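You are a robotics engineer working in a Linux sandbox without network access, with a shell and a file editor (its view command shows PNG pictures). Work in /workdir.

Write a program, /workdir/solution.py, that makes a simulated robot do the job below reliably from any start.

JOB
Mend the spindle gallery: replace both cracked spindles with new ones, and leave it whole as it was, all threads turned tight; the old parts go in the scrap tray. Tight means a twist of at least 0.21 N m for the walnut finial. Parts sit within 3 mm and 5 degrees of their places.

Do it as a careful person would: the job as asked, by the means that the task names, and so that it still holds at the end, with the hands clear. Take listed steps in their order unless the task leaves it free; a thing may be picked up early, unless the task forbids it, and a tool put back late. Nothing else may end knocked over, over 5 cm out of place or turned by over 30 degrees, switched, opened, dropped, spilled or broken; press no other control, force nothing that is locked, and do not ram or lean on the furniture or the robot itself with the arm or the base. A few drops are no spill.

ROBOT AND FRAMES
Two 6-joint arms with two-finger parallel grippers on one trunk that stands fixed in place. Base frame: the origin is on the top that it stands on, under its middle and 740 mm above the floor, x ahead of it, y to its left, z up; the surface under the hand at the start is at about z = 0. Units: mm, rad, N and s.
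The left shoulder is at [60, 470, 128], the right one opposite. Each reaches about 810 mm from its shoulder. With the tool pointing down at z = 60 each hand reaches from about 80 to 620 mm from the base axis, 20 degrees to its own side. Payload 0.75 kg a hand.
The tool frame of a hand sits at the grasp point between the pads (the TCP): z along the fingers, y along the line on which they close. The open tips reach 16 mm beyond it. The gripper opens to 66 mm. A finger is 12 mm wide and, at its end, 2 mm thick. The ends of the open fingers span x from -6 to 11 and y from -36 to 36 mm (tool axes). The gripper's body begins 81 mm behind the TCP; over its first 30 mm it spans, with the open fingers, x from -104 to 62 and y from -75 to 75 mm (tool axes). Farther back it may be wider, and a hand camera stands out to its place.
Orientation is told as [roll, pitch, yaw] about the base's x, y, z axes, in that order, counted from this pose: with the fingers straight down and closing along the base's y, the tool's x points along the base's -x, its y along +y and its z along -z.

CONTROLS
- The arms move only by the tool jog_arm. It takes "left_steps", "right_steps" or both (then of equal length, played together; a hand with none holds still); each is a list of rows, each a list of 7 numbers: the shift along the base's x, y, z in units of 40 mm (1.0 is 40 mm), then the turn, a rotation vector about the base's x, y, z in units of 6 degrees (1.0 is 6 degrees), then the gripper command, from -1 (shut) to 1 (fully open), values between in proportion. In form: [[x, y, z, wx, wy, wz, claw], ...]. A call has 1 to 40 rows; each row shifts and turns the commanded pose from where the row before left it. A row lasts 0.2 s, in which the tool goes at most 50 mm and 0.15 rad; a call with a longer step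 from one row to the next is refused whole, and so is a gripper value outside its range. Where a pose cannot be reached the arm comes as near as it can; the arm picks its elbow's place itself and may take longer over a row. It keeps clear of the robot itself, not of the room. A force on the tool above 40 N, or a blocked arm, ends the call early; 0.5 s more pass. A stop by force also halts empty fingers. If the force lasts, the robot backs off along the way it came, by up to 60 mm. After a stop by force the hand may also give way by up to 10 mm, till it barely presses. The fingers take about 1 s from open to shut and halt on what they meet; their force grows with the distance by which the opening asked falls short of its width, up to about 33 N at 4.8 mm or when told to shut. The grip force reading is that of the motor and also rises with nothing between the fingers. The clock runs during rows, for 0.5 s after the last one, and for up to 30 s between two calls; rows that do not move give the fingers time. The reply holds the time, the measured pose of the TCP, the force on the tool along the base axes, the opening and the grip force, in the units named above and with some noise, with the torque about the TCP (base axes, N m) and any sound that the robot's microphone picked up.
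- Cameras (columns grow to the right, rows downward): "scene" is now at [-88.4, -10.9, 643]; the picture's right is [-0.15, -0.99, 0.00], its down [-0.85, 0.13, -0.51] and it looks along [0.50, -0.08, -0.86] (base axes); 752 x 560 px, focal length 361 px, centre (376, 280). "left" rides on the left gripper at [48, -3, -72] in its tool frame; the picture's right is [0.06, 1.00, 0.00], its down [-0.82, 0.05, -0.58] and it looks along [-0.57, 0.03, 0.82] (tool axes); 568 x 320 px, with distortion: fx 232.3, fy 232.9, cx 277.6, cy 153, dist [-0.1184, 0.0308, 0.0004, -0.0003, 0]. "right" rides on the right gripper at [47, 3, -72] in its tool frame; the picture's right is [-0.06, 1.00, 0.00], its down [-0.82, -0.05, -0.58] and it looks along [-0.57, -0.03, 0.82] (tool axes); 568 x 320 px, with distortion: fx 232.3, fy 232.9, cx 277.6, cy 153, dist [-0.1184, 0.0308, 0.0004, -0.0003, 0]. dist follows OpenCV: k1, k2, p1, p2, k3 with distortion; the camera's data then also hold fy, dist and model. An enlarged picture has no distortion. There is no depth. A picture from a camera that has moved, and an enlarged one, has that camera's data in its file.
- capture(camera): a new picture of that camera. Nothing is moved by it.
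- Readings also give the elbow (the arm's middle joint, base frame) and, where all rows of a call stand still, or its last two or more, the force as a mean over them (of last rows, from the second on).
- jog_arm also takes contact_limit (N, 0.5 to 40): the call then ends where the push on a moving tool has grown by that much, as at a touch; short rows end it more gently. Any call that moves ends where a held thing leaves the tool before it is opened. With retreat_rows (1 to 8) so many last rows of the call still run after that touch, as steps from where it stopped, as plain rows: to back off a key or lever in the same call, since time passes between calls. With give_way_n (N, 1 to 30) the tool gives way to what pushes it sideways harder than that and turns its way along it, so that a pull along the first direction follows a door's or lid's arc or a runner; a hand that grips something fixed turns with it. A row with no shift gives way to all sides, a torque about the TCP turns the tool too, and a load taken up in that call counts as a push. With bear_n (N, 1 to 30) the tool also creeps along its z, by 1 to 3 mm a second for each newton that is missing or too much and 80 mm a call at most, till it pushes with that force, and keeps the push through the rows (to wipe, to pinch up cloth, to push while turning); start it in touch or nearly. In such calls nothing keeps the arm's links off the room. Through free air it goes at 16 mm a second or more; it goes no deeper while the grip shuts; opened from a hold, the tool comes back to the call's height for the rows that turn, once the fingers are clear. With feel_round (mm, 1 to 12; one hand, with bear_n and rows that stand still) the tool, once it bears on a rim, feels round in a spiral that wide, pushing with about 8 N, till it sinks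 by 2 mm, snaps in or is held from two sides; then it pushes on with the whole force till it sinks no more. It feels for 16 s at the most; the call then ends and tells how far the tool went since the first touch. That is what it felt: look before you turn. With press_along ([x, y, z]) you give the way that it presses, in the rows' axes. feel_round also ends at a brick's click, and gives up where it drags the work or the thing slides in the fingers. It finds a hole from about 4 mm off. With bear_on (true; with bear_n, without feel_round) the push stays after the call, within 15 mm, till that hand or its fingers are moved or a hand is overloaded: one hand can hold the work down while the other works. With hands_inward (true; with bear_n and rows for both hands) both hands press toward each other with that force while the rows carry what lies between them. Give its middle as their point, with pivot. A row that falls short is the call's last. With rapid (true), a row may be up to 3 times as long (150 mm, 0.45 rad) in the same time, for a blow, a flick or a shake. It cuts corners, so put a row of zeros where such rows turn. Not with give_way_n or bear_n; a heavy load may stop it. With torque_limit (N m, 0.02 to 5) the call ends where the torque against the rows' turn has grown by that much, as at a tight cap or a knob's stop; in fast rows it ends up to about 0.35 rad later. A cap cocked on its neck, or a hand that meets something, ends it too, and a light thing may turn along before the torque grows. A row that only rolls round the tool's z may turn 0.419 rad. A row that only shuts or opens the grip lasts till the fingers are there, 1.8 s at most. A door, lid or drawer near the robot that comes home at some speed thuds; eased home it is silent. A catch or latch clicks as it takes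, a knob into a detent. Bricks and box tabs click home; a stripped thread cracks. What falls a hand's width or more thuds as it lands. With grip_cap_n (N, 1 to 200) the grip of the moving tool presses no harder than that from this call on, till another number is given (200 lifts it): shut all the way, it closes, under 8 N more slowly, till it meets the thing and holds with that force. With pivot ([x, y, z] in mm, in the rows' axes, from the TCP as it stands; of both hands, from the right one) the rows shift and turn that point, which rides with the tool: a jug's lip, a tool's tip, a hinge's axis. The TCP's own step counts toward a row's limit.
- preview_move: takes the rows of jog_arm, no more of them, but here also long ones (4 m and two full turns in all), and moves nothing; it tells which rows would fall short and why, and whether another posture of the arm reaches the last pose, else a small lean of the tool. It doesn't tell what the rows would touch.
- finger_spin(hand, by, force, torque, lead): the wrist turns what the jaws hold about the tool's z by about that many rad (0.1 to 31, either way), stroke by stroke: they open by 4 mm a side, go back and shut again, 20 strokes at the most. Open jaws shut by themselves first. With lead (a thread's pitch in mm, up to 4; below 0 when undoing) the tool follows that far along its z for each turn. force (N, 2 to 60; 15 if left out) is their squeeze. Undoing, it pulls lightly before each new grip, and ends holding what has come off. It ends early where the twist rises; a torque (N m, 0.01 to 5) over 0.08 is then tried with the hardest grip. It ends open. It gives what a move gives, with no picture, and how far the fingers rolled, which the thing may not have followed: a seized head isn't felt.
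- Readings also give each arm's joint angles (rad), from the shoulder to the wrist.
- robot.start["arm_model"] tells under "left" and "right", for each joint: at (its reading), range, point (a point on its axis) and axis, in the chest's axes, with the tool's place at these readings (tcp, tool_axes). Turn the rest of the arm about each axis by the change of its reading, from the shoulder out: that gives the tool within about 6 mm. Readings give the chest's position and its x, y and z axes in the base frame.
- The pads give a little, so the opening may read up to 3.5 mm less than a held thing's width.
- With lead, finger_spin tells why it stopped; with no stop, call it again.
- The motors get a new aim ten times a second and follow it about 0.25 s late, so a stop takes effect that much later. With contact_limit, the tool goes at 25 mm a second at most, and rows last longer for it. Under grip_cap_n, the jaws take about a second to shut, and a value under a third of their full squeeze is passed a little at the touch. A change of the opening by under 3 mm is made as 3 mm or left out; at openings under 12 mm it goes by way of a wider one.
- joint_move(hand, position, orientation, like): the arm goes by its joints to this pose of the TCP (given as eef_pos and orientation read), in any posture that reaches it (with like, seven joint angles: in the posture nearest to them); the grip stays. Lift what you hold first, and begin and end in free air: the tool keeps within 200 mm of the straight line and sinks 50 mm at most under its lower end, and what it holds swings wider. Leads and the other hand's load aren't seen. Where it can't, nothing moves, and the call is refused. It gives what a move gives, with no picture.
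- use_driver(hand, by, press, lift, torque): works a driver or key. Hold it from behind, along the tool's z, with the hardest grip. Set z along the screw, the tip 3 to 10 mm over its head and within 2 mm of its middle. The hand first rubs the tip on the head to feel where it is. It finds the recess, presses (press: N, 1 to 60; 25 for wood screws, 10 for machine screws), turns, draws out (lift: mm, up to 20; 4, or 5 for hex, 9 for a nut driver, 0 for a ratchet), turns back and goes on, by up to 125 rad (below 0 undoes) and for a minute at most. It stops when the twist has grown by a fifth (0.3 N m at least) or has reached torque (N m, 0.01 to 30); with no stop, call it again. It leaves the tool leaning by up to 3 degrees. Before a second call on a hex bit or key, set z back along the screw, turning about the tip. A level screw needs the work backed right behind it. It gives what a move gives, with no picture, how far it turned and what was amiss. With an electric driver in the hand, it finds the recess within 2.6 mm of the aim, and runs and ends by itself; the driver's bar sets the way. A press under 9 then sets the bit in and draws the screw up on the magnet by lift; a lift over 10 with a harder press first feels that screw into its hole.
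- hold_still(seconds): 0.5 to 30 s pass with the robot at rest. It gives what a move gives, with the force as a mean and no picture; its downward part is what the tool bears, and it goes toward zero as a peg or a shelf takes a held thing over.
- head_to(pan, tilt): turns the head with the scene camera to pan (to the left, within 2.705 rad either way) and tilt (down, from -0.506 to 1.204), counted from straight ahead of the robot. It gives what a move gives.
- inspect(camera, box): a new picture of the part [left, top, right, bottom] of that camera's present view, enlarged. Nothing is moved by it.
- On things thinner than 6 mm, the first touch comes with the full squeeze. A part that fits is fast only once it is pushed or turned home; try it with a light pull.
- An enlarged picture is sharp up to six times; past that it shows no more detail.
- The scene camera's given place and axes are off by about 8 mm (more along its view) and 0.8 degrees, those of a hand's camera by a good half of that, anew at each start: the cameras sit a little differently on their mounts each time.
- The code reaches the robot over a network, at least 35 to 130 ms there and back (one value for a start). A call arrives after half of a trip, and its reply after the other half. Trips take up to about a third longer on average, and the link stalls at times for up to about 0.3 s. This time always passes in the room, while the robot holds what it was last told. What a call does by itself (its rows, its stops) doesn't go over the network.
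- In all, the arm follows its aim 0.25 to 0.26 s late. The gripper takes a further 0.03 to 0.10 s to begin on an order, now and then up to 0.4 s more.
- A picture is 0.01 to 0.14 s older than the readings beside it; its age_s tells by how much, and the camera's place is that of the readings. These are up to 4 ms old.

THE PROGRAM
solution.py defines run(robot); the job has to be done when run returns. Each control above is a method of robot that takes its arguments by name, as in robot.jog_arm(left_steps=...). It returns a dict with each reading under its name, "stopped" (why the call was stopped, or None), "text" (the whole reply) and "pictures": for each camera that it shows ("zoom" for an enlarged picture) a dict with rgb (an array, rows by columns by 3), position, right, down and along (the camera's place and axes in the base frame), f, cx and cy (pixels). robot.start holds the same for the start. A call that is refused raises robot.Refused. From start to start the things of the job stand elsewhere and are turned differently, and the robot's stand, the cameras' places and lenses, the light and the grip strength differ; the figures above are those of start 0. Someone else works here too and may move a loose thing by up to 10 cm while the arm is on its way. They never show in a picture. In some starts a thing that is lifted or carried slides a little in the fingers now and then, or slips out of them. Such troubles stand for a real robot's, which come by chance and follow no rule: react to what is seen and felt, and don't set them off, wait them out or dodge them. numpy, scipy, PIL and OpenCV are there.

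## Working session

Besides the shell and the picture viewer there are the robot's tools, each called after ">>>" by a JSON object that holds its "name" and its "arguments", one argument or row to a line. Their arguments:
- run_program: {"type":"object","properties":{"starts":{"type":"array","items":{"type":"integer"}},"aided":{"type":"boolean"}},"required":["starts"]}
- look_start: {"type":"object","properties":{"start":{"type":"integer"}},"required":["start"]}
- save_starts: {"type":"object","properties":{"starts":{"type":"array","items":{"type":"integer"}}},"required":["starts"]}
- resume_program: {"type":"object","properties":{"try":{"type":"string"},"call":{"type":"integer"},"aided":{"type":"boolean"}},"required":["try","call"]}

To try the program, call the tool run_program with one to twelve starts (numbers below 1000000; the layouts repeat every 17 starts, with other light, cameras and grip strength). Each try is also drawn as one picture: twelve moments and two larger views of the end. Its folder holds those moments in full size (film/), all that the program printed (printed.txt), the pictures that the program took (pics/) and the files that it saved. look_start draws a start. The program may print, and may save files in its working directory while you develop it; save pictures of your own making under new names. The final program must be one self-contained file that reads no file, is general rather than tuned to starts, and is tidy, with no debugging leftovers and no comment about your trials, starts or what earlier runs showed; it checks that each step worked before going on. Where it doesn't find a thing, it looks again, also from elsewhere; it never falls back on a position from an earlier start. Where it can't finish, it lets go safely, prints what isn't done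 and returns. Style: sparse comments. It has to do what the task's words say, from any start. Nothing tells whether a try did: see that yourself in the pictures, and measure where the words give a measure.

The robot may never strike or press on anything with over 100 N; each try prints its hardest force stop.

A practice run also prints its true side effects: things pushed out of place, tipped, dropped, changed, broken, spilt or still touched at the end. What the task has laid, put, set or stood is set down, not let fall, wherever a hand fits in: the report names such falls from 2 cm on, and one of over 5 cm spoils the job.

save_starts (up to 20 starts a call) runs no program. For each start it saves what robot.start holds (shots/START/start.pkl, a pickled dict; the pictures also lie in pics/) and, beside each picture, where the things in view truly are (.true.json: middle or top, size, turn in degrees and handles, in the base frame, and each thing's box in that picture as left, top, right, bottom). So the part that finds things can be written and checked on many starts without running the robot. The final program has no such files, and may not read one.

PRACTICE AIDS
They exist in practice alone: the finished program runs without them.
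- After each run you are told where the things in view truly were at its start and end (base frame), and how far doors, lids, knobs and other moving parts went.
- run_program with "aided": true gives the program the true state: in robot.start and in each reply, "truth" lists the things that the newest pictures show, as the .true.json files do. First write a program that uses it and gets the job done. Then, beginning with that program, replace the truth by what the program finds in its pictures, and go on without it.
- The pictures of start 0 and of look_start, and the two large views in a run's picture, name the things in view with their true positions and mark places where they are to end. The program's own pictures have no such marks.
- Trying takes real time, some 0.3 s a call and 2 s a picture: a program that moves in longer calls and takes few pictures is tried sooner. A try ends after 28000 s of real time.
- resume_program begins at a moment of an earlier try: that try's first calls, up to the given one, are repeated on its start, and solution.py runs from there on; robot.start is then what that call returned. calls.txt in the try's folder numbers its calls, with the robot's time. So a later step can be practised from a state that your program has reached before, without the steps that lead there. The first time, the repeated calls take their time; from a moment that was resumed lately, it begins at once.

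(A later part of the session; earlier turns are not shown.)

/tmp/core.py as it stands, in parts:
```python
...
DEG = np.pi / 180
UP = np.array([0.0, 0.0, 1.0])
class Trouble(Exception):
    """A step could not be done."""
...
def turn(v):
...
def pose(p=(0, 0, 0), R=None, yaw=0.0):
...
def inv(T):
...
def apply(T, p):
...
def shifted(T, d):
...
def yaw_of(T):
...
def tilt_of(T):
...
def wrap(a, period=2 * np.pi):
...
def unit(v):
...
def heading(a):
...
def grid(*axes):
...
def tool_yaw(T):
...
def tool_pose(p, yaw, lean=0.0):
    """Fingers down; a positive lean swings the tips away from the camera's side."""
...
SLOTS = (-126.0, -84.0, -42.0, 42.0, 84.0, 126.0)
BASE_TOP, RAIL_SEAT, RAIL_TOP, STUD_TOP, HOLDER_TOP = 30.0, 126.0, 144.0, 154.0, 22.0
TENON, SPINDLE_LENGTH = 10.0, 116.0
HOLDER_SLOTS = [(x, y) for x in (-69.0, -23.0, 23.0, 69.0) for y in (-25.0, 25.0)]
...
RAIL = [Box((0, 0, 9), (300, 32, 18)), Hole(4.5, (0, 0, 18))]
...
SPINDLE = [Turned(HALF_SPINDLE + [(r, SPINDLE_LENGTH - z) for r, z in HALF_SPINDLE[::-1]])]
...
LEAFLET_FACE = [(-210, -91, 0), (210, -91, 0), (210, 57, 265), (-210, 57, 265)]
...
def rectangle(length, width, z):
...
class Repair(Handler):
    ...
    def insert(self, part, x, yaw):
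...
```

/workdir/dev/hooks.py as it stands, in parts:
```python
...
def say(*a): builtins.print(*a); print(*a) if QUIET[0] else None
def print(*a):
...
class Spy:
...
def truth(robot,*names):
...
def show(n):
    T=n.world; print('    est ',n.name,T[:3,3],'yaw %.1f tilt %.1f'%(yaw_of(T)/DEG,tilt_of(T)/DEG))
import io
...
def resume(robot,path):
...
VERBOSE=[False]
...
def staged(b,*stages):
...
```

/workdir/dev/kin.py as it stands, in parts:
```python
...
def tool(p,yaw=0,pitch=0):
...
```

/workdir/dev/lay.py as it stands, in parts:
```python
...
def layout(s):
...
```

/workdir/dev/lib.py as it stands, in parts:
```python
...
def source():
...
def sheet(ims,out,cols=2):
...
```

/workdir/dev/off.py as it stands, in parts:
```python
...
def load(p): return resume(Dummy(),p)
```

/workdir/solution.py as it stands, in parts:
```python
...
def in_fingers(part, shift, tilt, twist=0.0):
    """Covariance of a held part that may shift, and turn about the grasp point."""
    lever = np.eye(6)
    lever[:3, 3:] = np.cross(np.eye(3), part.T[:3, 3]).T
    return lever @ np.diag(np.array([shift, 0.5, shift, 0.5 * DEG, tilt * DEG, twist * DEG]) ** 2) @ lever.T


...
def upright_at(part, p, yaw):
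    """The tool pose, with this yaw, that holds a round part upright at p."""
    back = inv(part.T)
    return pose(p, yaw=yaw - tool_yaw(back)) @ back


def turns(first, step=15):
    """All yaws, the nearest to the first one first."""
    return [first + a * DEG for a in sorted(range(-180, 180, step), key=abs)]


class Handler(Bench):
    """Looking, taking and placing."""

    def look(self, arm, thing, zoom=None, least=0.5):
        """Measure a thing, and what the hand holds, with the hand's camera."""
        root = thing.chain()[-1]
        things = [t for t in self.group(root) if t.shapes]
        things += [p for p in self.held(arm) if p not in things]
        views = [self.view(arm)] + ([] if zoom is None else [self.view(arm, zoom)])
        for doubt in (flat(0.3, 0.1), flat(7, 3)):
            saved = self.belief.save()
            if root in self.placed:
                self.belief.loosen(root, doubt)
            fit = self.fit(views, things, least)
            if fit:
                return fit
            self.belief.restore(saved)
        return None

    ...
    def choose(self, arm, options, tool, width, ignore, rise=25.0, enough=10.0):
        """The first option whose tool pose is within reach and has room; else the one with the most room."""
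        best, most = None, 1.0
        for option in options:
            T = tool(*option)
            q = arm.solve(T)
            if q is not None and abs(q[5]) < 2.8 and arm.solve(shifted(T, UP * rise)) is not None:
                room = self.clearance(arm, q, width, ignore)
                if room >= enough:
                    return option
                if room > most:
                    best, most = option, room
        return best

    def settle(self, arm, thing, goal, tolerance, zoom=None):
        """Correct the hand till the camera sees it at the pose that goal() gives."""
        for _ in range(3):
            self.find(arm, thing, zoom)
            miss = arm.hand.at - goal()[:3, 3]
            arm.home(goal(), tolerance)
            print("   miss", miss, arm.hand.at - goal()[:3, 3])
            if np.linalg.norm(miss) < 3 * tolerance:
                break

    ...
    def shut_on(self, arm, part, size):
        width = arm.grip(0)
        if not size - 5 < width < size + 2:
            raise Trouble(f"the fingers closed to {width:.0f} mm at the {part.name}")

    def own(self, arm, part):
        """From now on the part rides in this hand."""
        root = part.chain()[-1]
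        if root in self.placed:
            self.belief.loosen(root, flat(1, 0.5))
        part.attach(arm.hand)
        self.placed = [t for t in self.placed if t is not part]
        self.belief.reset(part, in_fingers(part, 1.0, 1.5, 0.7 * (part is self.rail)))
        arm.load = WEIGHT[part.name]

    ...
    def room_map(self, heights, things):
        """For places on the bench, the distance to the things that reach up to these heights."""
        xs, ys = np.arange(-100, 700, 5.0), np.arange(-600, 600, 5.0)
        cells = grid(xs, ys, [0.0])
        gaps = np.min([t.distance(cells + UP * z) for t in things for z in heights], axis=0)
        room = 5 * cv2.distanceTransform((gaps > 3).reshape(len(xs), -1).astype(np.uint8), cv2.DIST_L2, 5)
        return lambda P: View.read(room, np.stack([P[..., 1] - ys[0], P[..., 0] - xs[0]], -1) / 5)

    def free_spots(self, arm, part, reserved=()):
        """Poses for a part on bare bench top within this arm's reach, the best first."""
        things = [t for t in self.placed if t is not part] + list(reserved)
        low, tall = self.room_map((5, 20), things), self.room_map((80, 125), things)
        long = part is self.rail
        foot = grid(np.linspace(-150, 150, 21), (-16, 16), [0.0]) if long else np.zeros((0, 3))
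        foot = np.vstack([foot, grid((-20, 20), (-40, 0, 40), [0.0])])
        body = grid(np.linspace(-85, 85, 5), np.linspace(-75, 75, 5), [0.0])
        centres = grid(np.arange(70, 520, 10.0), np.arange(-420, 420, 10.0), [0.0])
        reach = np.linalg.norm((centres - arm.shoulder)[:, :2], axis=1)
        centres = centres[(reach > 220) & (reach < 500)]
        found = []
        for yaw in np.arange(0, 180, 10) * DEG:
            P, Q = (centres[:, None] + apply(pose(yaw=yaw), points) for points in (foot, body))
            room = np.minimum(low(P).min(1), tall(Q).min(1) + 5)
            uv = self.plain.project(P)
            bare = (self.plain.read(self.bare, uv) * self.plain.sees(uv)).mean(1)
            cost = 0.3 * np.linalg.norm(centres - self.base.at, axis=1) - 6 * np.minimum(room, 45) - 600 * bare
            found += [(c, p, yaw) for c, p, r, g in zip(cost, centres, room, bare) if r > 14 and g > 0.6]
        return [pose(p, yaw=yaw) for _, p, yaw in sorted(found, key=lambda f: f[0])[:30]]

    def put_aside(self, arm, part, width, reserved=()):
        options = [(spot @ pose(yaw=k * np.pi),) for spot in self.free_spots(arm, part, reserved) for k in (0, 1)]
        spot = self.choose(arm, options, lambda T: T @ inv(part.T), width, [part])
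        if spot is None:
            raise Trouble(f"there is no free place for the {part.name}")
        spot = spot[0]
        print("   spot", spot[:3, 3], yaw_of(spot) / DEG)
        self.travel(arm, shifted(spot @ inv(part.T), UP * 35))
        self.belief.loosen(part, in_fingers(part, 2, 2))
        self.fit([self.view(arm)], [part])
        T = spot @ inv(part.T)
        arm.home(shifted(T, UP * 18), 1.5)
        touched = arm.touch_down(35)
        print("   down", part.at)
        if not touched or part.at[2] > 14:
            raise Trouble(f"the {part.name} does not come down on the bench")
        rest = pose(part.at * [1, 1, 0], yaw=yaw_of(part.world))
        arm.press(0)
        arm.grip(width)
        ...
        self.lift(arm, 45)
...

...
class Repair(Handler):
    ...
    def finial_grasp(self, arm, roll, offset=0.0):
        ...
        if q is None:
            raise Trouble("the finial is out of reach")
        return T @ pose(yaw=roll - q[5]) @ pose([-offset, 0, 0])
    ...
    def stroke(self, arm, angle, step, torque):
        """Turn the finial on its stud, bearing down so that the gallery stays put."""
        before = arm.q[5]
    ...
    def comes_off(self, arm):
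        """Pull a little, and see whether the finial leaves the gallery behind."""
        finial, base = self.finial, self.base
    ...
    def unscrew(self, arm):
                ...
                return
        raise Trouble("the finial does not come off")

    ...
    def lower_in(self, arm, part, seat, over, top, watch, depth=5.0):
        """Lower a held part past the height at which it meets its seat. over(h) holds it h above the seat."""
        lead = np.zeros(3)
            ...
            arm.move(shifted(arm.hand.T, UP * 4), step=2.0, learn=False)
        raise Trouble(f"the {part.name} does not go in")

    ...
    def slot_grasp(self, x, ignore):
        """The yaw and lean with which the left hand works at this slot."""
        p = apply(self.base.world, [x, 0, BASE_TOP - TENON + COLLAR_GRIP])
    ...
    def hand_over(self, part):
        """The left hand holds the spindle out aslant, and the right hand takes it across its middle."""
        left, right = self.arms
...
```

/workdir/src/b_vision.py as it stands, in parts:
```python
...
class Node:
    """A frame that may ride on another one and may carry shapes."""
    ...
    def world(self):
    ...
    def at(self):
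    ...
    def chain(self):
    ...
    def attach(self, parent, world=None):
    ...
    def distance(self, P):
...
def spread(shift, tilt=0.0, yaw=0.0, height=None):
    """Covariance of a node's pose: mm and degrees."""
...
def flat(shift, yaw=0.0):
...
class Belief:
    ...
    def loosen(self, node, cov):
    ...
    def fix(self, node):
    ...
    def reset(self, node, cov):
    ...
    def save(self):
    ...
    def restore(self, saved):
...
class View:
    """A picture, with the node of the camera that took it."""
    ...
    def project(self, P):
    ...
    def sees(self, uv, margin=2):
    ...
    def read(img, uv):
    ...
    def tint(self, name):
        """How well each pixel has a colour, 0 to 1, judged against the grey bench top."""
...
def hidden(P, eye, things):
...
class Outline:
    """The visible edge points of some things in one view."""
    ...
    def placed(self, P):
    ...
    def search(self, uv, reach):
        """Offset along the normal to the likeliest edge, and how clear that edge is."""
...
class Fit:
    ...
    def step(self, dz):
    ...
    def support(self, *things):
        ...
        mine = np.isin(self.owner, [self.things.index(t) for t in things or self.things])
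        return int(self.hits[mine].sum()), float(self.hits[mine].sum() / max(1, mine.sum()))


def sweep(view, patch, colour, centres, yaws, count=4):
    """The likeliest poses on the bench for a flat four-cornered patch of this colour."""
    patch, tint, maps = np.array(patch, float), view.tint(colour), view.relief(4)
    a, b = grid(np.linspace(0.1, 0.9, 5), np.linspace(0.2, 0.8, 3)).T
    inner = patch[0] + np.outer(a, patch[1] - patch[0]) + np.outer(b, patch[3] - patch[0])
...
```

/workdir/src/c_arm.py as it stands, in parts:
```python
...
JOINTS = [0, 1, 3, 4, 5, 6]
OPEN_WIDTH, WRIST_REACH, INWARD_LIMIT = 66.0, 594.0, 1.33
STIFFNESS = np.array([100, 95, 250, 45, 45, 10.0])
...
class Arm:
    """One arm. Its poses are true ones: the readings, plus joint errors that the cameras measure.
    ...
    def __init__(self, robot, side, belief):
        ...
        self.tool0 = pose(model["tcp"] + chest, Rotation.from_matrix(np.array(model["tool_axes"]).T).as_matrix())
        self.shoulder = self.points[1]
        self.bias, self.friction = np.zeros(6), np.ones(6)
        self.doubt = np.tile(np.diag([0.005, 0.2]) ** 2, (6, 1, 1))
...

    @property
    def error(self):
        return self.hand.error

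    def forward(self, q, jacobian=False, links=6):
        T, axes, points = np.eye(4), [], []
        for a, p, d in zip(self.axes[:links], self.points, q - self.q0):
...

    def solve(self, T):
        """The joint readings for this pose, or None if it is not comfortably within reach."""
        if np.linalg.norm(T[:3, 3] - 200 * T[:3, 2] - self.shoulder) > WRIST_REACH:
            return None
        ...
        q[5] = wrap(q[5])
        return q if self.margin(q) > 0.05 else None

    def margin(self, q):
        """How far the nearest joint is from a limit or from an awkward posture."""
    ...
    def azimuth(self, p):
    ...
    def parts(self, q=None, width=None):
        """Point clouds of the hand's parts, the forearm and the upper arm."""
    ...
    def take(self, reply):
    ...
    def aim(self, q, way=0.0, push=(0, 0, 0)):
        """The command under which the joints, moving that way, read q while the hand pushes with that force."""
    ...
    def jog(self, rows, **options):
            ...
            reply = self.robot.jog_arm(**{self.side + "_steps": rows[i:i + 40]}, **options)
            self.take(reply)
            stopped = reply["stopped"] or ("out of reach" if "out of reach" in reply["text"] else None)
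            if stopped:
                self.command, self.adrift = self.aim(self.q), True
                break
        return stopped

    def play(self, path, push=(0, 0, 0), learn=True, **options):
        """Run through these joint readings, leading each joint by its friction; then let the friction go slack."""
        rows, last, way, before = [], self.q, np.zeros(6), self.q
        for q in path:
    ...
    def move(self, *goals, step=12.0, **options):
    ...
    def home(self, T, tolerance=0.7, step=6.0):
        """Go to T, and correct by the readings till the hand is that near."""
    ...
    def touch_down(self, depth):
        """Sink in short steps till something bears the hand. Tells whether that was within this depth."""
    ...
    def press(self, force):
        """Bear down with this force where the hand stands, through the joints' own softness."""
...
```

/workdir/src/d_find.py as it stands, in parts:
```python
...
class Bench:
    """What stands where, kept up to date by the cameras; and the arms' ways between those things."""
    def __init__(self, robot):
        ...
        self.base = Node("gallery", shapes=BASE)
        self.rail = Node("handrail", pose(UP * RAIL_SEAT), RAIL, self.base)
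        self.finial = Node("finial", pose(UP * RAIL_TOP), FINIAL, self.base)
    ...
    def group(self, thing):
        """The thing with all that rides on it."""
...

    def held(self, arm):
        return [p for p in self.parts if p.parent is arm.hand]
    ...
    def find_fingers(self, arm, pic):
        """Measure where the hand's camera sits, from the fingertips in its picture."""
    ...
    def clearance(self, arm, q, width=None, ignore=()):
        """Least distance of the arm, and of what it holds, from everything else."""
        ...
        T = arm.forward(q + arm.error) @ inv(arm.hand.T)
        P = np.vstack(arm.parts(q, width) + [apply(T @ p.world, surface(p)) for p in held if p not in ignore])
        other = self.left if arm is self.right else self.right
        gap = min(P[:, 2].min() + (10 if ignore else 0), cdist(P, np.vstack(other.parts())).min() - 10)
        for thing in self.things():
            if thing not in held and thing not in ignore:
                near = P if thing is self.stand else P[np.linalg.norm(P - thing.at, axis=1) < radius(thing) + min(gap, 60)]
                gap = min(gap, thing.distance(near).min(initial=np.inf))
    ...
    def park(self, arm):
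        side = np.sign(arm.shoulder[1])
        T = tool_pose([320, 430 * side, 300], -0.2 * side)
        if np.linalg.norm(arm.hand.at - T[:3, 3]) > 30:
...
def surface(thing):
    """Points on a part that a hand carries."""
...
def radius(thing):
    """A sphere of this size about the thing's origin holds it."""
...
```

View /workdir/start0/pics/000_scene.png

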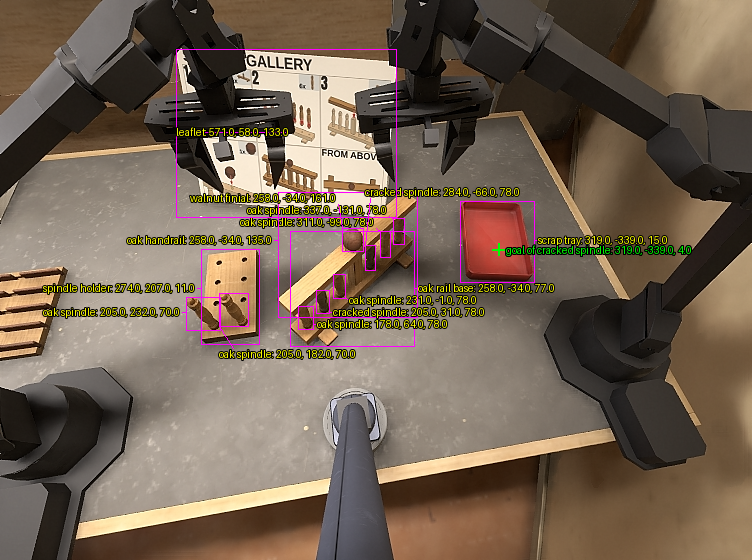

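```bash
cd /workdir/dev && python3 lay.py; python3 - <<'E'
import pickle,numpy as np
np.set_printoptions(precision=3,suppress=True,linewidth=200)
st=pickle.load(open('/workdir/shots/0/start.pkl','rb'))
for s in ('left','right'):
    m=st['arm_model'][s]
    for k,v in m.items(): print(s,k,np.array(v).tolist() if k in('at','tcp') else np.array(v).round(2).tolist())
print([k for k in st])
E
ls /workdir/runs/039_start5 /workdir/runs/038_start0; cat /workdir/runs/034_start0/printed.txt | tail -60
```

```text
0  oak ( 258, -34, -51)  spin( 274, 207, -90)  scra( 319,-339,-102)  leaf( 571,  58,-106) [(205, 31), (284, -66)] [(205, 232), (205, 182)] [] [ 60. 470.   0.]
1  oak ( 323, -38,-128)  spin( 344, 256, -99)  scra( 300,-309,-120)  leaf( 621,  -6, -88) [(375, 29), (297, -71)] [(280, 292), (272, 243)] [] [ 60. 470.   0.]
2  oak ( 260,   6,-104)  spin( 261, 300, -64)  scra( 202,-301, -97)  leaf( 538, -33, -81) [(280, 87), (250, -35)] [(188, 293), (209, 248)] [] [ 60. 470.   0.]
3  oak ( 284,  63, -62)  spin( 206, 330, -82)  scra( 228,-263,-112)  leaf( 525,  -5, -88) [(245, 137), (304, 26)] [(134, 346), (140, 296)] [] [ 60. 470.   0.]
4  oak ( 196,  45, -78)  spin( 212, 333, -82)  scra( 157,-280,-128)  leaf( 451,  20, -86) [(178, 127), (205, 4)] [(141, 349), (147, 299)] ['walnut brace'] [ 60. 470.   0.]
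5  oak ( 353,  62, -54)  spin( 343, 318, -94)  scra( 218,-299,-106)  leaf( 614,  58, -89) [(303, 130), (378, 28)] [(276, 348), (273, 298)] [] [ 60. 470.   0.]
6  oak ( 241, -19, -57)  spin( 237, 270, -67)  scra( 215,-306, -79)  leaf( 575, 121,-102) [(195, 51), (264, -54)] [(164, 265), (184, 219)] [] [ 60. 470.   0.]
7  oak ( 375,  41,-120)  spin( 268, 330, -54)  scra( 291,-245,  53)  leaf( 617,   8, -87) [(416, 114), (354, 4)] [(197, 309), (227, 269)] [] [ 60. 470.   0.]
8  oak ( 305,  18,-107)  spin( 382, 303,-122)  scra( 317,-309,-116)  leaf( 626, -54, -89) [(330, 98), (293, -22)] [(337, 361), (311, 318)] [] [ 60. 470.   0.]
9  oak ( 322, -38, -50)  spin( 300, 215,-107)  scra( 218,-316,-123)  leaf( 612, -28, -95) [(268, 27), (349, -70)] [(242, 259), (227, 212)] [] [ 60. 470.   0.]
10  oak ( 278, -22,-111)  spin( 203, 233, -76)  scra( 194,-283,-106)  leaf( 502, 106, -93) [(308, 57), (264, -61)] [(130, 240), (142, 191)] [] [ 60. 470.   0.]
11  oak ( 193, -35,-110)  spin( 285, 310, -54)  scra( 283,-315, -57)  leaf( 550,  91, -99) [(222, 44), (178, -74)] [(215, 290), (244, 249)] [] [ 60. 470.   0.]
12  oak ( 352,  71,-135)  spin( 230, 320,-123)  -  - [(411, 130), (322, 41)] [(186, 379), (159, 337)] ['walnut brace'] [ 60. 470.   0.]
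13  oak ( 236,  65,-162)  spin( 378, 314,-107)  scra( 268,-332, -72)  - [(316, 90)] [(319, 358), (305, 310)] ['walnut brace'] [ 60. 470.   0.]
14  oak ( 185,  26, -61)  spin( 278, 312,-119)  scra( 303,-334, -98)  leaf( 560, -13, -79) [(145, 100), (206, -10)] [(230, 367), (205, 324)] [] [ 60. 470.   0.]
15  oak ( 418,   9, -71)  spin( 259, 277, -62)  scra( 349,-312, -76)  leaf( 632,  58, -89) [(391, 89), (431, -30)] [(186, 267), (209, 222)] [] [ 60. 470.   0.]
16  oak ( 198,   6, -62)  spin( 313, 240, -98)  scra( 221,-312,-113)  leaf( 579,  -8, -88) [(158, 80), (218, -31)] [(248, 274), (241, 225)] [] [ 60. 470.   0.]
left at [1.05191, 0.32481, 0.0, 0.89658, -0.00017, 1.93156, 1.05051]
left range [[-3.05, 3.05], [-1.82, 1.22], [0.0, 0.0], [0.03, 3.11], [-3.05, 3.05], [-1.83, 2.2], [-3.05, 3.05]]
left point [[60.0, 470.0, -48.0], [60.0, 470.0, 0.0], [60.0, 470.0, 0.0], [135.5, 337.9, 265.3], [228.7, 174.7, 333.8], [275.3, 93.1, 368.1], [274.7, 94.1, 263.3]]
left axis [[0.0, 0.0, -1.0], [0.87, 0.5, 0.0], [0.0, 0.0, 0.0], [0.87, 0.5, 0.0], [-0.47, 0.82, -0.34], [0.87, 0.5, 0.0], [0.01, -0.01, 1.0]]
/workdir/runs/038_start0:
calls.txt
ck_0.pkl
ck_crash.pkl
film
film.png
fit001_0.jpg
fit002_0.jpg
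fit003_0.jpg
fit004_0.jpg
fit005_0.jpg
fit006_0.jpg
fit007_0.jpg
fit008_0.jpg
fit009_0.jpg
fit010_0.jpg
fit011_0.jpg
fit012_0.jpg
fit013_0.jpg
fit014_0.jpg
fit015_0.jpg
fit016_0.jpg
fit017_0.jpg
fit018_0.jpg
fit019_0.jpg
fit020_0.jpg
fit021_0.jpg
fit022_0.jpg
fit023_0.jpg
fit024_0.jpg
fit025_0.jpg
fit026_0.jpg
fit027_0.jpg
fit028_0.jpg
pics
printed.txt
solution.py

/workdir/runs/039_start5:
calls.txt
ck_survey.pkl
film
film.png
fit001_0.jpg
fit002_0.jpg
fit003_0.jpg
fit004_0.jpg
fit005_0.jpg
fit006_0.jpg
fit007_0.jpg
fit008_0.jpg
fit009_0.jpg
fit010_0.jpg
fit011_0.jpg
fit012_0.jpg
log.txt
pics
printed.txt
solution.py
    TRUE oak rail base [253.0, -38.0, 77.0] -50.0 0
    TRUE walnut finial [253.0, -38.0, 165.0] 91.0 0
  fit 77 ['right'] finial 78/0.80 gallery 129/0.88 handrai 40/0.15 spindle 176/0.83 z 0.9
   miss [ 0.68  0.34 -1.29] [ 0.68  0.34 -1.29]
 #319 jog_arm {'torque_limit': 0.15} [248.9 -32.4 169.5] F[-2.2 -8.  -0.8] M[ 0.24 -0.07  0.05] w31.5 g33 t807 | None | []
stroke height 4.30 [250.95 -39.91   0.  ] -50.26585742738383 [ 0.24 -0.07  0.05] 2.6967428906120556
    TRUE oak rail base [253.0, -38.0, 77.0] -50.0 0
    TRUE walnut finial [253.0, -38.0, 164.0] 142.0 0
  fit 78 ['right'] finial 68/0.70 gallery 130/0.90 handrai 44/0.17 spindle 180/0.84 z 0.8
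   miss [ 0.33  1.12 -1.91] [-0.28  0.41  0.61]
 #327 jog_arm {'torque_limit': 0.15} [248.9 -33.  170.9] F[-3.2 -7.8  0.4] M[ 0.26 -0.15  0.02] w31.5 g33 t826 | None | []
stroke height 4.25 [251.18 -40.14   0.  ] -50.572132794818025 [ 0.26 -0.15  0.02] 2.6975662492095567
    TRUE oak rail base [253.0, -38.0, 77.0] -51.0 0
    TRUE walnut finial [253.0, -38.0, 163.0] -167.0 0
  fit 79 ['right'] finial 48/0.49 gallery 131/0.90 handrai 55/0.21 spindle 173/0.81 z 0.4
   miss [ 0.69  0.44 -2.27] [-0.61 -0.05  0.74]
  fit 80 ['right'] finial 42/0.43 gallery 120/0.91 handrai 41/0.15 spindle 169/0.84 z 0.3
   miss [-0.64 -0.15  0.69] [-0.64 -0.15  0.69]
 #337 jog_arm {'torque_limit': 0.15} [249.1 -33.3 171.1] F[-2.1 -5.2  2.1] M[ 0.09 -0.06  0.09] w31.8 g33 t846 | None | []
stroke height 4.19 [251.01 -39.97   0.  ] -50.63972812810086 [ 0.09 -0.06  0.09] 2.6953668160958504
    TRUE oak rail base [253.0, -38.0, 77.0] -51.0 0
    TRUE walnut finial [253.0, -38.0, 162.0] -116.0 0
  fit 81 ['right'] finial 36/0.37 gallery 123/0.89 handrai 46/0.17 spindle 175/0.83 z 0.4
   miss [ 0.68 -0.29 -0.1 ] [ 0.68 -0.29 -0.1 ]
 #344 jog_arm {'torque_limit': 0.15} [249.3 -32.4 170.3] F[1.1 4.2 2.9] M[-0.28  0.15 -0.14] w31.5 g33 t862 | stopped in row 23 (right hand): the torque grew by the amount asked; the commanded pose is now the measured one | ['stopped in row 23 (right hand): the torque grew by the amount asked; the commanded pose is now the measured one']
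stroke height 4.19 [251.13 -39.67   0.  ] -50.615022261058 [-0.28  0.15 -0.14] 2.5155793449634176
    TRUE oak rail base [254.0, -38.0, 77.0] -52.0 0
    TRUE walnut finial [254.0, -38.0, 161.0] -59.0 0
CHECKPOINT 5 call 344
  fit 82 ['right'] finial 31/0.36 gallery 74/0.78 handrai 37/0.26 spindle 121/0.90 z 1.4
   miss [-1.72 -3.68 12.95] [ 0.6  -0.3   5.03]
  fit 83 ['right'] finial 32/0.35 gallery 68/0.71 handrai 25/0.17 spindle 83/0.74 z 0.8
  fit 84 ['right'] finial 32/0.35 gallery 67/0.70 handrai 28/0.19 spindle 70/0.65 z 0.6
CHECKPOINT crash call 355
Traceback (most recent call last):
  File "solution.py", line 1651, in run
    staged(b,stage2,stage3,stage4,stage5)
    ~~~~~~^^^^^^^^^^^^^^^^^^^^^^^^^^^^^^^
  File "solution.py", line 1615, in staged
    for s in stages: s(b)
                     ~^^^
  File "solution.py", line 1647, in stage5
    b.take_finial(a); b.start_thread(a); b.run_down(a); checkpoint(b,'5'); b.tighten(a); b.park(a)
                                                                           ~~~~~~~~~^^^
  File "solution.py", line 1405, in tighten
    self.regrip(arm, 0.0, PAD_MIDDLE)
    ~~~~~~~~~~~^^^^^^^^^^^^^^^^^^^^^^
  File "solution.py", line 1311, in regrip
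    self.settle(arm, self.finial, lambda: self.finial_grasp(arm, roll, offset), 0.8)
    ~~~~~~~~~~~^^^^^^^^^^^^^^^^^^^^^^^^^^^^^^^^^^^^^^^^^^^^^^^^^^^^^^^^^^^^^^^^^^^^^
  File "solution.py", line 1143, in settle
    self.find(arm, thing, zoom)
    ~~~~~~~~~^^^^^^^^^^^^^^^^^^
  File "solution.py", line 1115, in find
    raise Trouble(f"the {thing.name} is not where it was")
<run_path>.Trouble: the finial is not where it wasTraceback (most recent call last):
  File "<stdin>", line 6, in <module>
numpy._core._exceptions._UFuncOutputCastingError: Cannot cast ufunc 'multiply' output from dtype('float64') to dtype('bool') with casting rule 'same_kind'
```

```bash
cd /workdir && cp -r src src_v1 && python3 - <<'E'
import pickle,numpy as np
st=pickle.load(open('/workdir/shots/0/start.pkl','rb'))
for s in ('left','right'):
    m=st['arm_model'][s]
    for k,v in m.items(): print(s,k,np.array(v,float).round(2).tolist())
print([k for k in st])
E
cat runs/039_start5/calls.txt | cut -c1-200; cat runs/039_start5/log.txt | head -30
```

```text
left at [1.05, 0.32, 0.0, 0.9, -0.0, 1.93, 1.05]
left range [[-3.05, 3.05], [-1.82, 1.22], [0.0, 0.0], [0.03, 3.11], [-3.05, 3.05], [-1.83, 2.2], [-3.05, 3.05]]
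left point [[60.0, 470.0, -48.0], [60.0, 470.0, 0.0], [60.0, 470.0, 0.0], [135.5, 337.9, 265.3], [228.7, 174.7, 333.8], [275.3, 93.1, 368.1], [274.7, 94.1, 263.3]]
left axis [[0.0, 0.0, -1.0], [0.87, 0.5, 0.0], [0.0, 0.0, 0.0], [0.87, 0.5, 0.0], [-0.47, 0.82, -0.34], [0.87, 0.5, 0.0], [0.01, -0.01, 1.0]]
left slides [0.0, 0.0, 0.0, 0.0, 0.0, 0.0, 0.0]
left tcp [274.3, 95.1, 168.3]
left tool_axes [[-1.0, 0.0, 0.0], [0.0, 1.0, 0.01], [-0.0, 0.01, -1.0]]
right at [1.04, 0.19, 0.0, 1.09, 0.0, 1.87, 1.04]
right range [[-3.05, 3.05], [-1.82, 1.22], [0.0, 0.0], [0.03, 3.11], [-3.05, 3.05], [-1.83, 2.2], [-3.05, 3.05]]
right point [[60.0, -470.0, -48.0], [60.0, -470.0, 0.0], [60.0, -470.0, 0.0], [118.2, -370.3, 283.3], [215.0, -204.7, 339.9], [263.4, -121.9, 368.2], [262.8, -122.8, 263.4]]
right axis [[0.0, 0.0, 1.0], [-0.86, 0.5, 0.0], [0.0, 0.0, 0.0], [-0.86, 0.5, 0.0], [0.48, 0.83, 0.28], [-0.86, 0.5, 0.0], [-0.01, -0.01, -1.0]]
right slides [0.0, 0.0, 0.0, 0.0, 0.0, 0.0, 0.0]
right tcp [262.3, -123.7, 168.4]
right tool_axes [[-1.0, -0.0, 0.01], [-0.0, 1.0, -0.01], [-0.01, -0.01, -1.0]]
['stopped', 'text', 't', 'left_eef_pos', 'left_orientation', 'left_force', 'left_torque', 'left_width', 'left_finger_force', 'left_joint angles', 'left_elbow', 'right_eef_pos', 'right_orientation', 'right_force', 'right_torque', 'right_width', 'right_finger_force', 'right_joint angles', 'right_elbow', 'chest position', 'chest axes', 'head pan, tilt', 'pictures', 'arm_model']
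1 4.8 s jog_arm
2 5.6 s joint_move
3 14.5 s jog_arm
4 15.3 s joint_move
5 15.4 s capture
6 17.3 s inspect
7 17.7 s inspect
  fit 1 ['left '] fingers 124/0.99 z 0.5
  fit 2 ['right'] fingers 117/0.99 z 1.7
  fit 3 ['scene'] finial 26/1.00 gallery 100/0.96 handrai 105/0.98 spindle 211/1.00 z 0.9
  fit 4 ['scene'] holder 137/0.91 z 0.5
  fit 5 ['scene'] scrap t 83/0.77 z 0.6
  fit 6 ['scene'] scrap t 85/0.79 z 4.5
  fit 7 ['scene'] scrap t 83/0.76 z 4.7
  fit 8 ['scene'] scrap t 86/0.80 z 5.4
  fit 9 ['scene'] leaflet 213/0.95 z 0.5
  fit 10 ['scenez'] finial 90/0.98 gallery 299/0.90 handrai 356/0.99 spindle 540/0.97 z 1.8
  fit 11 ['scenez'] holder 362/0.89 z 1.0
   spares [0.96 0.97 0.05 0.12 0.06 0.02 0.03 0.02]
  fit 12 ['scenez'] holder 338/1.00 spindle 427/0.98 z 1.0
CHECKPOINT survey call 7
[('gall', 347.0, 63.0), ('hold', 333.0, 318.0), ('scra', 217.0, -299.0), ('leaf', 606.0, 63.0)] [(-69.0, -25.0), (-69.0, 25.0)]
```

```bash
cd /workdir && python3 - <<'E'
import sys; sys.path.insert(0,'dev')
from lib import *
ims=[np.array(Image.open(sorted(glob.glob(f'runs/039_start{s}/pics/*scene.png'))[-1]).convert('RGB')) for s in (11,13,14,15)]
sheet(ims,'/tmp/s.png',2)
E
```

```text
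(no output)
```

View /tmp/s.png

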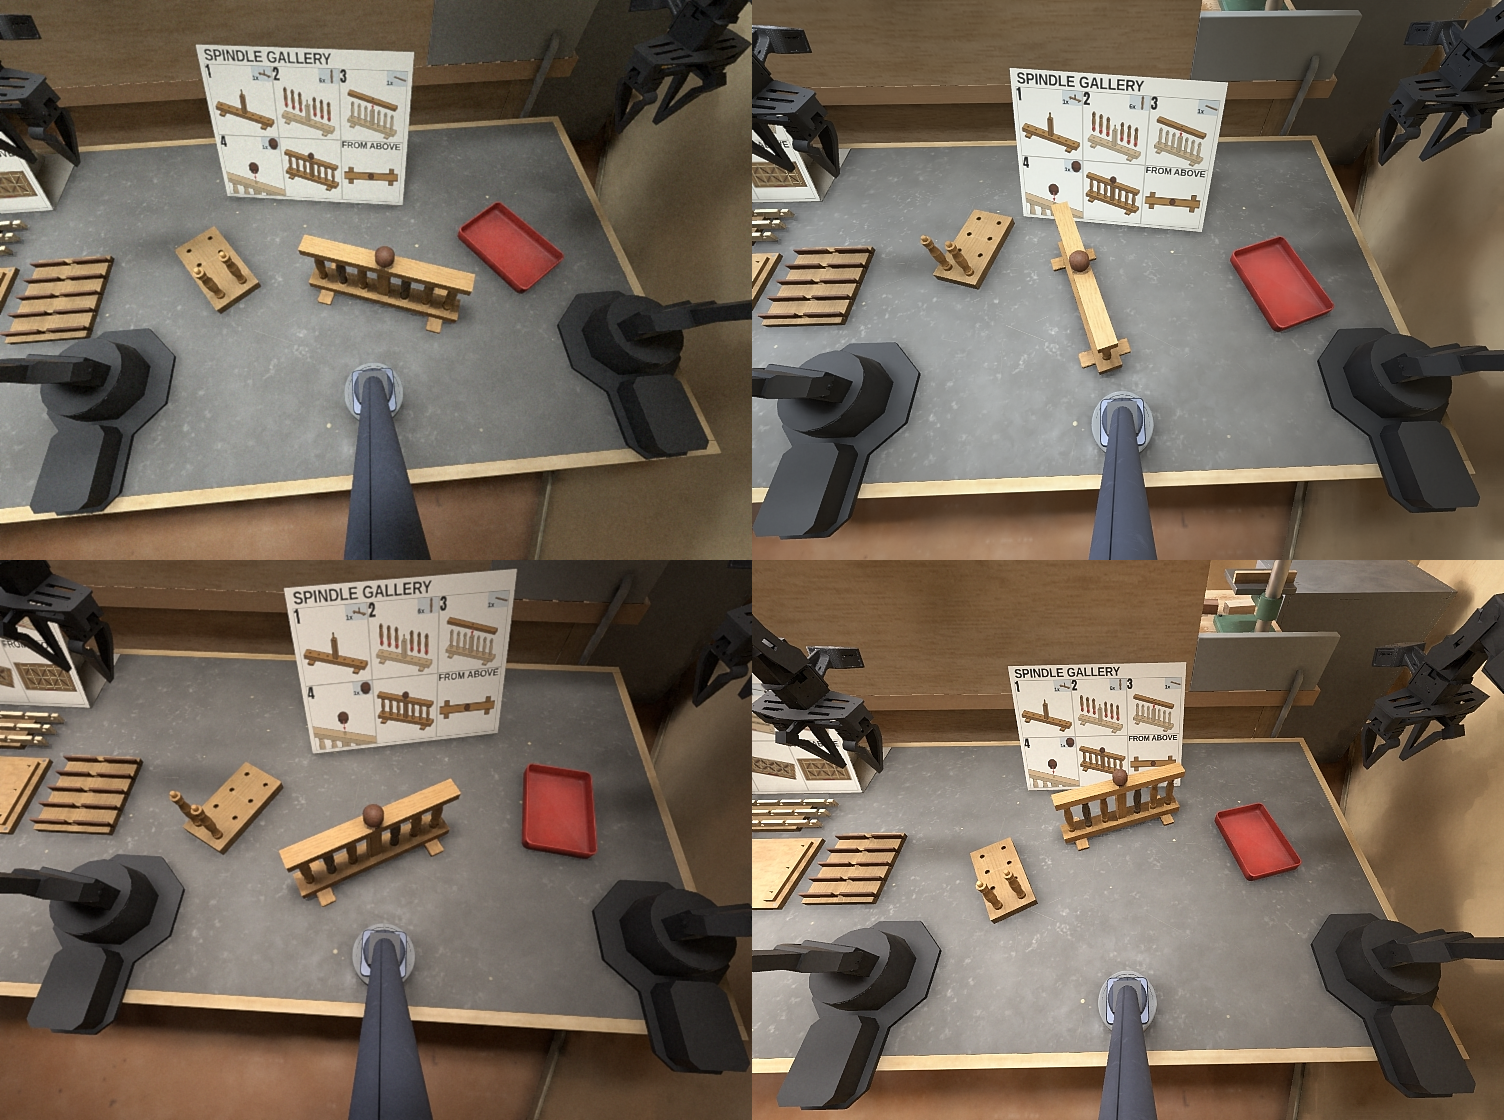

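```bash
cd /workdir && python3 - <<'E'
import re
p='src/c_arm.py'; s=open(p).read()
s=s.replace("66.0, 594.0, 1.33","66.0, 594.0, 1.342")
s=s.replace("""        self.shoulder = self.points[1]
""","""        self.shoulder, self.spin = self.points[1], np.sign(self.axes[5] @ self.tool0[:3, 2])
""")
s=s.replace("""    def forward(self, q, jacobian=False, links=6):""","""    @property
    def twist(self):
        \"\"\"The wrist's angle about the tool's z.\"\"\"
        return self.spin * self.q[5]

    def forward(self, q, jacobian=False, links=6):""")
s=s.replace('''    def solve(self, T):
        """The joint readings for this pose, or None if it is not comfortably within reach."""
        if np.linalg.norm(T[:3, 3] - 200 * T[:3, 2] - self.shoulder) > WRIST_REACH:''','''    def solve(self, T, spare=0.0):
        """The joint readings for this pose, or None unless it is within reach with so many mm to spare."""
        if np.linalg.norm(T[:3, 3] - 200 * T[:3, 2] - self.shoulder) > WRIST_REACH - spare / 2:''')
s=s.replace("return q if self.margin(q) > 0.05 else None","return q if self.margin(q) > 0.015 + spare / 400 else None")
s=s.replace("""            self.take(reply)
            stopped = reply["stopped"] or ("out of reach" if "out of reach" in reply["text"] else None)
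            if stopped:
                self.command, self.adrift = self.aim(self.q), True
                break
        return stopped
""","""            self.take(reply)
            stopped = reply["stopped"] or ("out of reach" if "out of reach" in reply["text"] else None)
            if stopped:
                self.command, self.adrift = self.aim(self.q), True
            if self.load and self.claw == -1 and self.width < 3:
                raise Trouble(f"the {self.side} hand has lost its load")
            if stopped:
                break
        return stopped
""")
open(p,'w').write(s)

p='src/d_find.py'; s=open(p).read()
s=s.replace("""        P = np.vstack(arm.parts(q, width) + [apply(T @ p.world, surface(p)) for p in held if p not in ignore])
""","""        *parts, upper = [apply(T @ p.world, surface(p)) for p in held if p not in ignore] + arm.parts(q, width)
        P = np.vstack(parts + [upper])
""")
s=s.replace("near = P if thing is self.stand else P[np.linalg.norm(P - thing.at, axis=1) < radius(thing) + min(gap, 60)]",
"near = P[:-len(upper)] if thing is self.stand else P[np.linalg.norm(P - thing.at, axis=1) < radius(thing) + min(gap, 60)]")
s=s.replace("T = tool_pose([320, 430 * side, 300], -0.2 * side)","T = tool_pose([320, 430 * side, 320], -0.2 * side)")
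open(p,'w').write(s)
E
cat > src/e_hand.py <<'E'


# ---------------------------------------------------------------- handling

WEIGHT = {"finial": 0.15, "handrail": 1.2, "spindle": 0.15, "gallery": 4.6}
PAD_MIDDLE = 2.5


def in_fingers(part, shift, tilt, twist=0.0):
    """Covariance of a held part that may shift, and turn about the grasp point."""
    lever = np.eye(6)
    lever[:3, 3:] = np.cross(np.eye(3), part.T[:3, 3]).T
    return lever @ np.diag(np.array([shift, 0.5, shift, 0.5 * DEG, tilt * DEG, twist * DEG]) ** 2) @ lever.T


def grasp_at(p, yaw, lean=0.0):
    return tool_pose(p, yaw, lean) @ pose([-PAD_MIDDLE, 0, 0])


def upright_at(in_hand, p, yaw):
    """The tool pose, with this yaw, that holds a round part upright at p."""
    back = inv(in_hand)
    return pose(p, yaw=yaw - tool_yaw(back)) @ back


def turns(first, step=15):
    """All yaws, the nearest to the first one first."""
    return [first + a * DEG for a in sorted(range(-180, 180, step), key=abs)]


class Handler(Bench):
    """Looking, taking and placing."""

    def look(self, arm, thing, zoom=None, more=()):
        """Measure a thing, and what the hand holds, with the hand's camera."""
        root, held = thing.chain()[-1], self.held(arm)
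        things = [t for t in self.group(root) if t.shapes and t not in held] + held
        views = [self.view(arm)] + ([] if zoom is None else [self.view(arm, zoom)]) + list(more)
        for wide in (False, True):
            saved = self.belief.save()
            if root in self.placed:
                self.belief.loosen(root, flat(7, 3) if wide else flat(0.3, 0.1))
            for part in held * wide:
                self.belief.loosen(part, in_fingers(part, 4, 5, 0.5))
            fit = self.fit(views, things, 0.5)
            if fit and all(fit.agrees(t) for t in [thing] + held):
                return fit
            self.belief.restore(saved)
        return None

    def find(self, arm, thing, zoom=None, more=()):
        if not self.look(arm, thing, zoom, more):
            raise Trouble(f"the {thing.name} is not where it was")

    def above(self, arm, T, height):
        """T raised by this height, leaning as much as the reach needs."""
        out = heading(arm.azimuth(T[:3, 3]))
        for lean in np.arange(0, 40, 3) * DEG:
            for axis in (np.cross(out, UP), out, -out):
                high = pose(T[:3, 3] + UP * height, turn(axis * lean) @ T[:3, :3])
                if arm.solve(high, 3) is not None:
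                    return high
        raise Trouble(f"the {arm.side} hand cannot get above {T[:3, 3].round()}")

    def choose(self, arm, options, tool, width, ignore, rise=25.0, enough=10.0):
        """The first option whose tool pose is within reach and has room; else the one with the most room."""
        best, most = None, 1.0
        for option in options:
            T = tool(*option)
            q = arm.solve(T, 12)
            if q is not None and abs(q[5]) < 2.8 and arm.solve(shifted(T, UP * rise), 12) is not None:
                room = self.clearance(arm, q, width, ignore)
                if room >= enough:
                    return option
                if room > most:
                    best, most = option, room
        if best is None:
            raise Trouble(f"the {arm.side} hand has no room or no reach there")
        return best

    def settle(self, arm, thing, goal, tolerance, zoom=None):
        """Correct the hand till the camera sees it at the pose that goal() gives."""
        for _ in range(3):
            self.find(arm, thing, zoom)
            miss = arm.hand.at - goal()[:3, 3]
            arm.home(goal(), tolerance)
            print("   miss", miss, arm.hand.at - goal()[:3, 3])  #D
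            if np.linalg.norm(miss) < 3 * tolerance:
                break

    def reach_for(self, arm, part, grasp, width, tolerance=1.0, rise=30.0):
        arm.grip(width)
        self.travel(arm, self.above(arm, grasp(), 100))
        self.find(arm, part)
        arm.home(self.above(arm, grasp(), rise + 8), 2.0, 12.0)
        self.find(arm, part)
        arm.move(shifted(grasp(), UP * (rise - 8)), grasp(), step=5.0)
        self.settle(arm, part, grasp, tolerance)

    def shut_on(self, arm, part, size):
        width = arm.grip(0)
        if not size - 5 < width < size + 2:
            arm.grip(size + 18)
            raise Trouble(f"the fingers closed to {width:.0f} mm at the {part.name}")

    def own(self, arm, part):
        """From now on the part rides in this hand."""
        root = part.chain()[-1]
        if root in self.placed:
            self.belief.loosen(root, flat(1, 0.5))
        part.attach(arm.hand)
        self.placed = [t for t in self.placed if t is not part]
        self.belief.reset(part, in_fingers(part, 1.0, 1.5, 0.7 * (part is self.rail)))
        arm.load = WEIGHT[part.name]

    def let_go(self, arm, part, width, parent, T):
        arm.press(0)
        arm.grip(width)
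        self.disown(arm, part, parent, T)

    def disown(self, arm, part, parent, T):
        part.parent, part.T, arm.load = parent, T, 0.0
        self.belief.fix(part)
        if parent is None:
            self.placed = self.placed + [part]
        self.belief.loosen(part.chain()[-1], flat(1.5, 0.7 * (part is not self.finial or parent is not None)))

    def lift(self, arm, height):
        start = arm.hand.T
        steps = [shifted(start, UP * min(height, 28))] + [self.above(arm, start, height)] * (height > 28)
        arm.move(*steps, step=3.0 if height < 50 else 6.0, learn=False)

    def room_map(self, heights, things):
        """For places on the bench, the distance to the things that reach up to these heights."""
        xs, ys = np.arange(-100, 700, 5.0), np.arange(-600, 600, 5.0)
        cells = grid(xs, ys, [0.0])
        gaps = np.min([t.distance(cells + UP * z) for t in things for z in heights], axis=0)
        room = 5 * cv2.distanceTransform((gaps > 3).reshape(len(xs), -1).astype(np.uint8), cv2.DIST_L2, 5)
        return lambda P: View.read(room, np.stack([P[..., 1] - ys[0], P[..., 0] - xs[0]], -1) / 5)

    def free_spots(self, arm, part, reserved=()):
        """Poses for a part on bare bench top within this arm's reach, the best first."""
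        things = [t for t in self.placed if t is not part] + list(reserved)
        low, tall = self.room_map((5, 20), things), self.room_map((80, 125), things)
        long = part is self.rail
        foot = grid(np.linspace(-150, 150, 21), (-16, 16), [0.0]) if long else np.zeros((0, 3))
        foot = np.vstack([foot, grid((-20, 20), (-40, 0, 40), [0.0])])
        body = grid(np.linspace(-95, 95, 5), np.linspace(-75, 75, 5), [0.0])
        centres = grid(np.arange(70, 520, 10.0), np.arange(-400, 400, 10.0), [0.0])
        out = (centres - arm.shoulder)[:, :2]
        reach = np.linalg.norm(out, axis=1)
        centres = centres[(reach > 220) & (reach < 510) & (out[:, 0] > reach * np.cos(INWARD_LIMIT - 0.08))]
        found = []
        for yaw in np.arange(0, 180, 10 if long else 30) * DEG:
            P, Q = (centres[:, None] + apply(pose(yaw=yaw), points) for points in (foot, body))
            room = np.minimum(low(P).min(1), tall(Q).min(1) + 5)
            uv = self.plain.project(P)
            bare = (self.plain.read(self.bare, uv) * self.plain.sees(uv)).mean(1)
            cost = 0.3 * np.linalg.norm(centres - self.base.at, axis=1) - 6 * np.minimum(room, 45) - 600 * bare
            found += [(c, p, yaw) for c, p, r, g in zip(cost, centres, room, bare) if r > 14 and g > 0.6]
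        return [pose(p, yaw=yaw) for _, p, yaw in sorted(found, key=lambda f: f[0])[:150]]

    def spot_for(self, arm, part, in_hand, reserved=()):
        """Where this arm can lay down a part that it holds that way."""
        options = [(spot @ pose(yaw=k * np.pi),) for spot in self.free_spots(arm, part, reserved) for k in (0, 1)]
        return self.choose(arm, options, lambda T: T @ inv(in_hand), 55, [part], 25, 15)[0]

    def put_aside(self, arm, part, reserved=()):
        spot = self.spot_for(arm, part, part.T, reserved)
        print("   spot", spot[:3, 3], yaw_of(spot) / DEG)  #D
        self.travel(arm, self.above(arm, spot @ inv(part.T), 40))
        self.belief.loosen(part, in_fingers(part, 2, 2))
        self.find(arm, part)
        arm.home(shifted(spot @ inv(part.T), UP * 18), 1.5)
        touched = arm.touch_down(35)
        print("   down", part.at)  #D
        if not touched or part.at[2] > 14:
            raise Trouble(f"the {part.name} does not come down on the bench")
        self.let_go(arm, part, 54, None, pose(part.at * [1, 1, 0], yaw=yaw_of(part.world)))
        self.belief.loosen(arm.hand, np.diag([0, 0.006, 0.006, 0, 0, 0]) ** 2)
        self.lift(arm, 45)
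        self.find(arm, part)
E
python3 - <<'E'
p='/workdir/src/b_vision.py'; s=open(p).read()
s=s.replace('''        return int(self.hits[mine].sum()), float(self.hits[mine].sum() / max(1, mine.sum()))
''','''        return int(self.hits[mine].sum()), float(self.hits[mine].sum() / max(1, mine.sum()))

    def agrees(self, thing, least=0.5):
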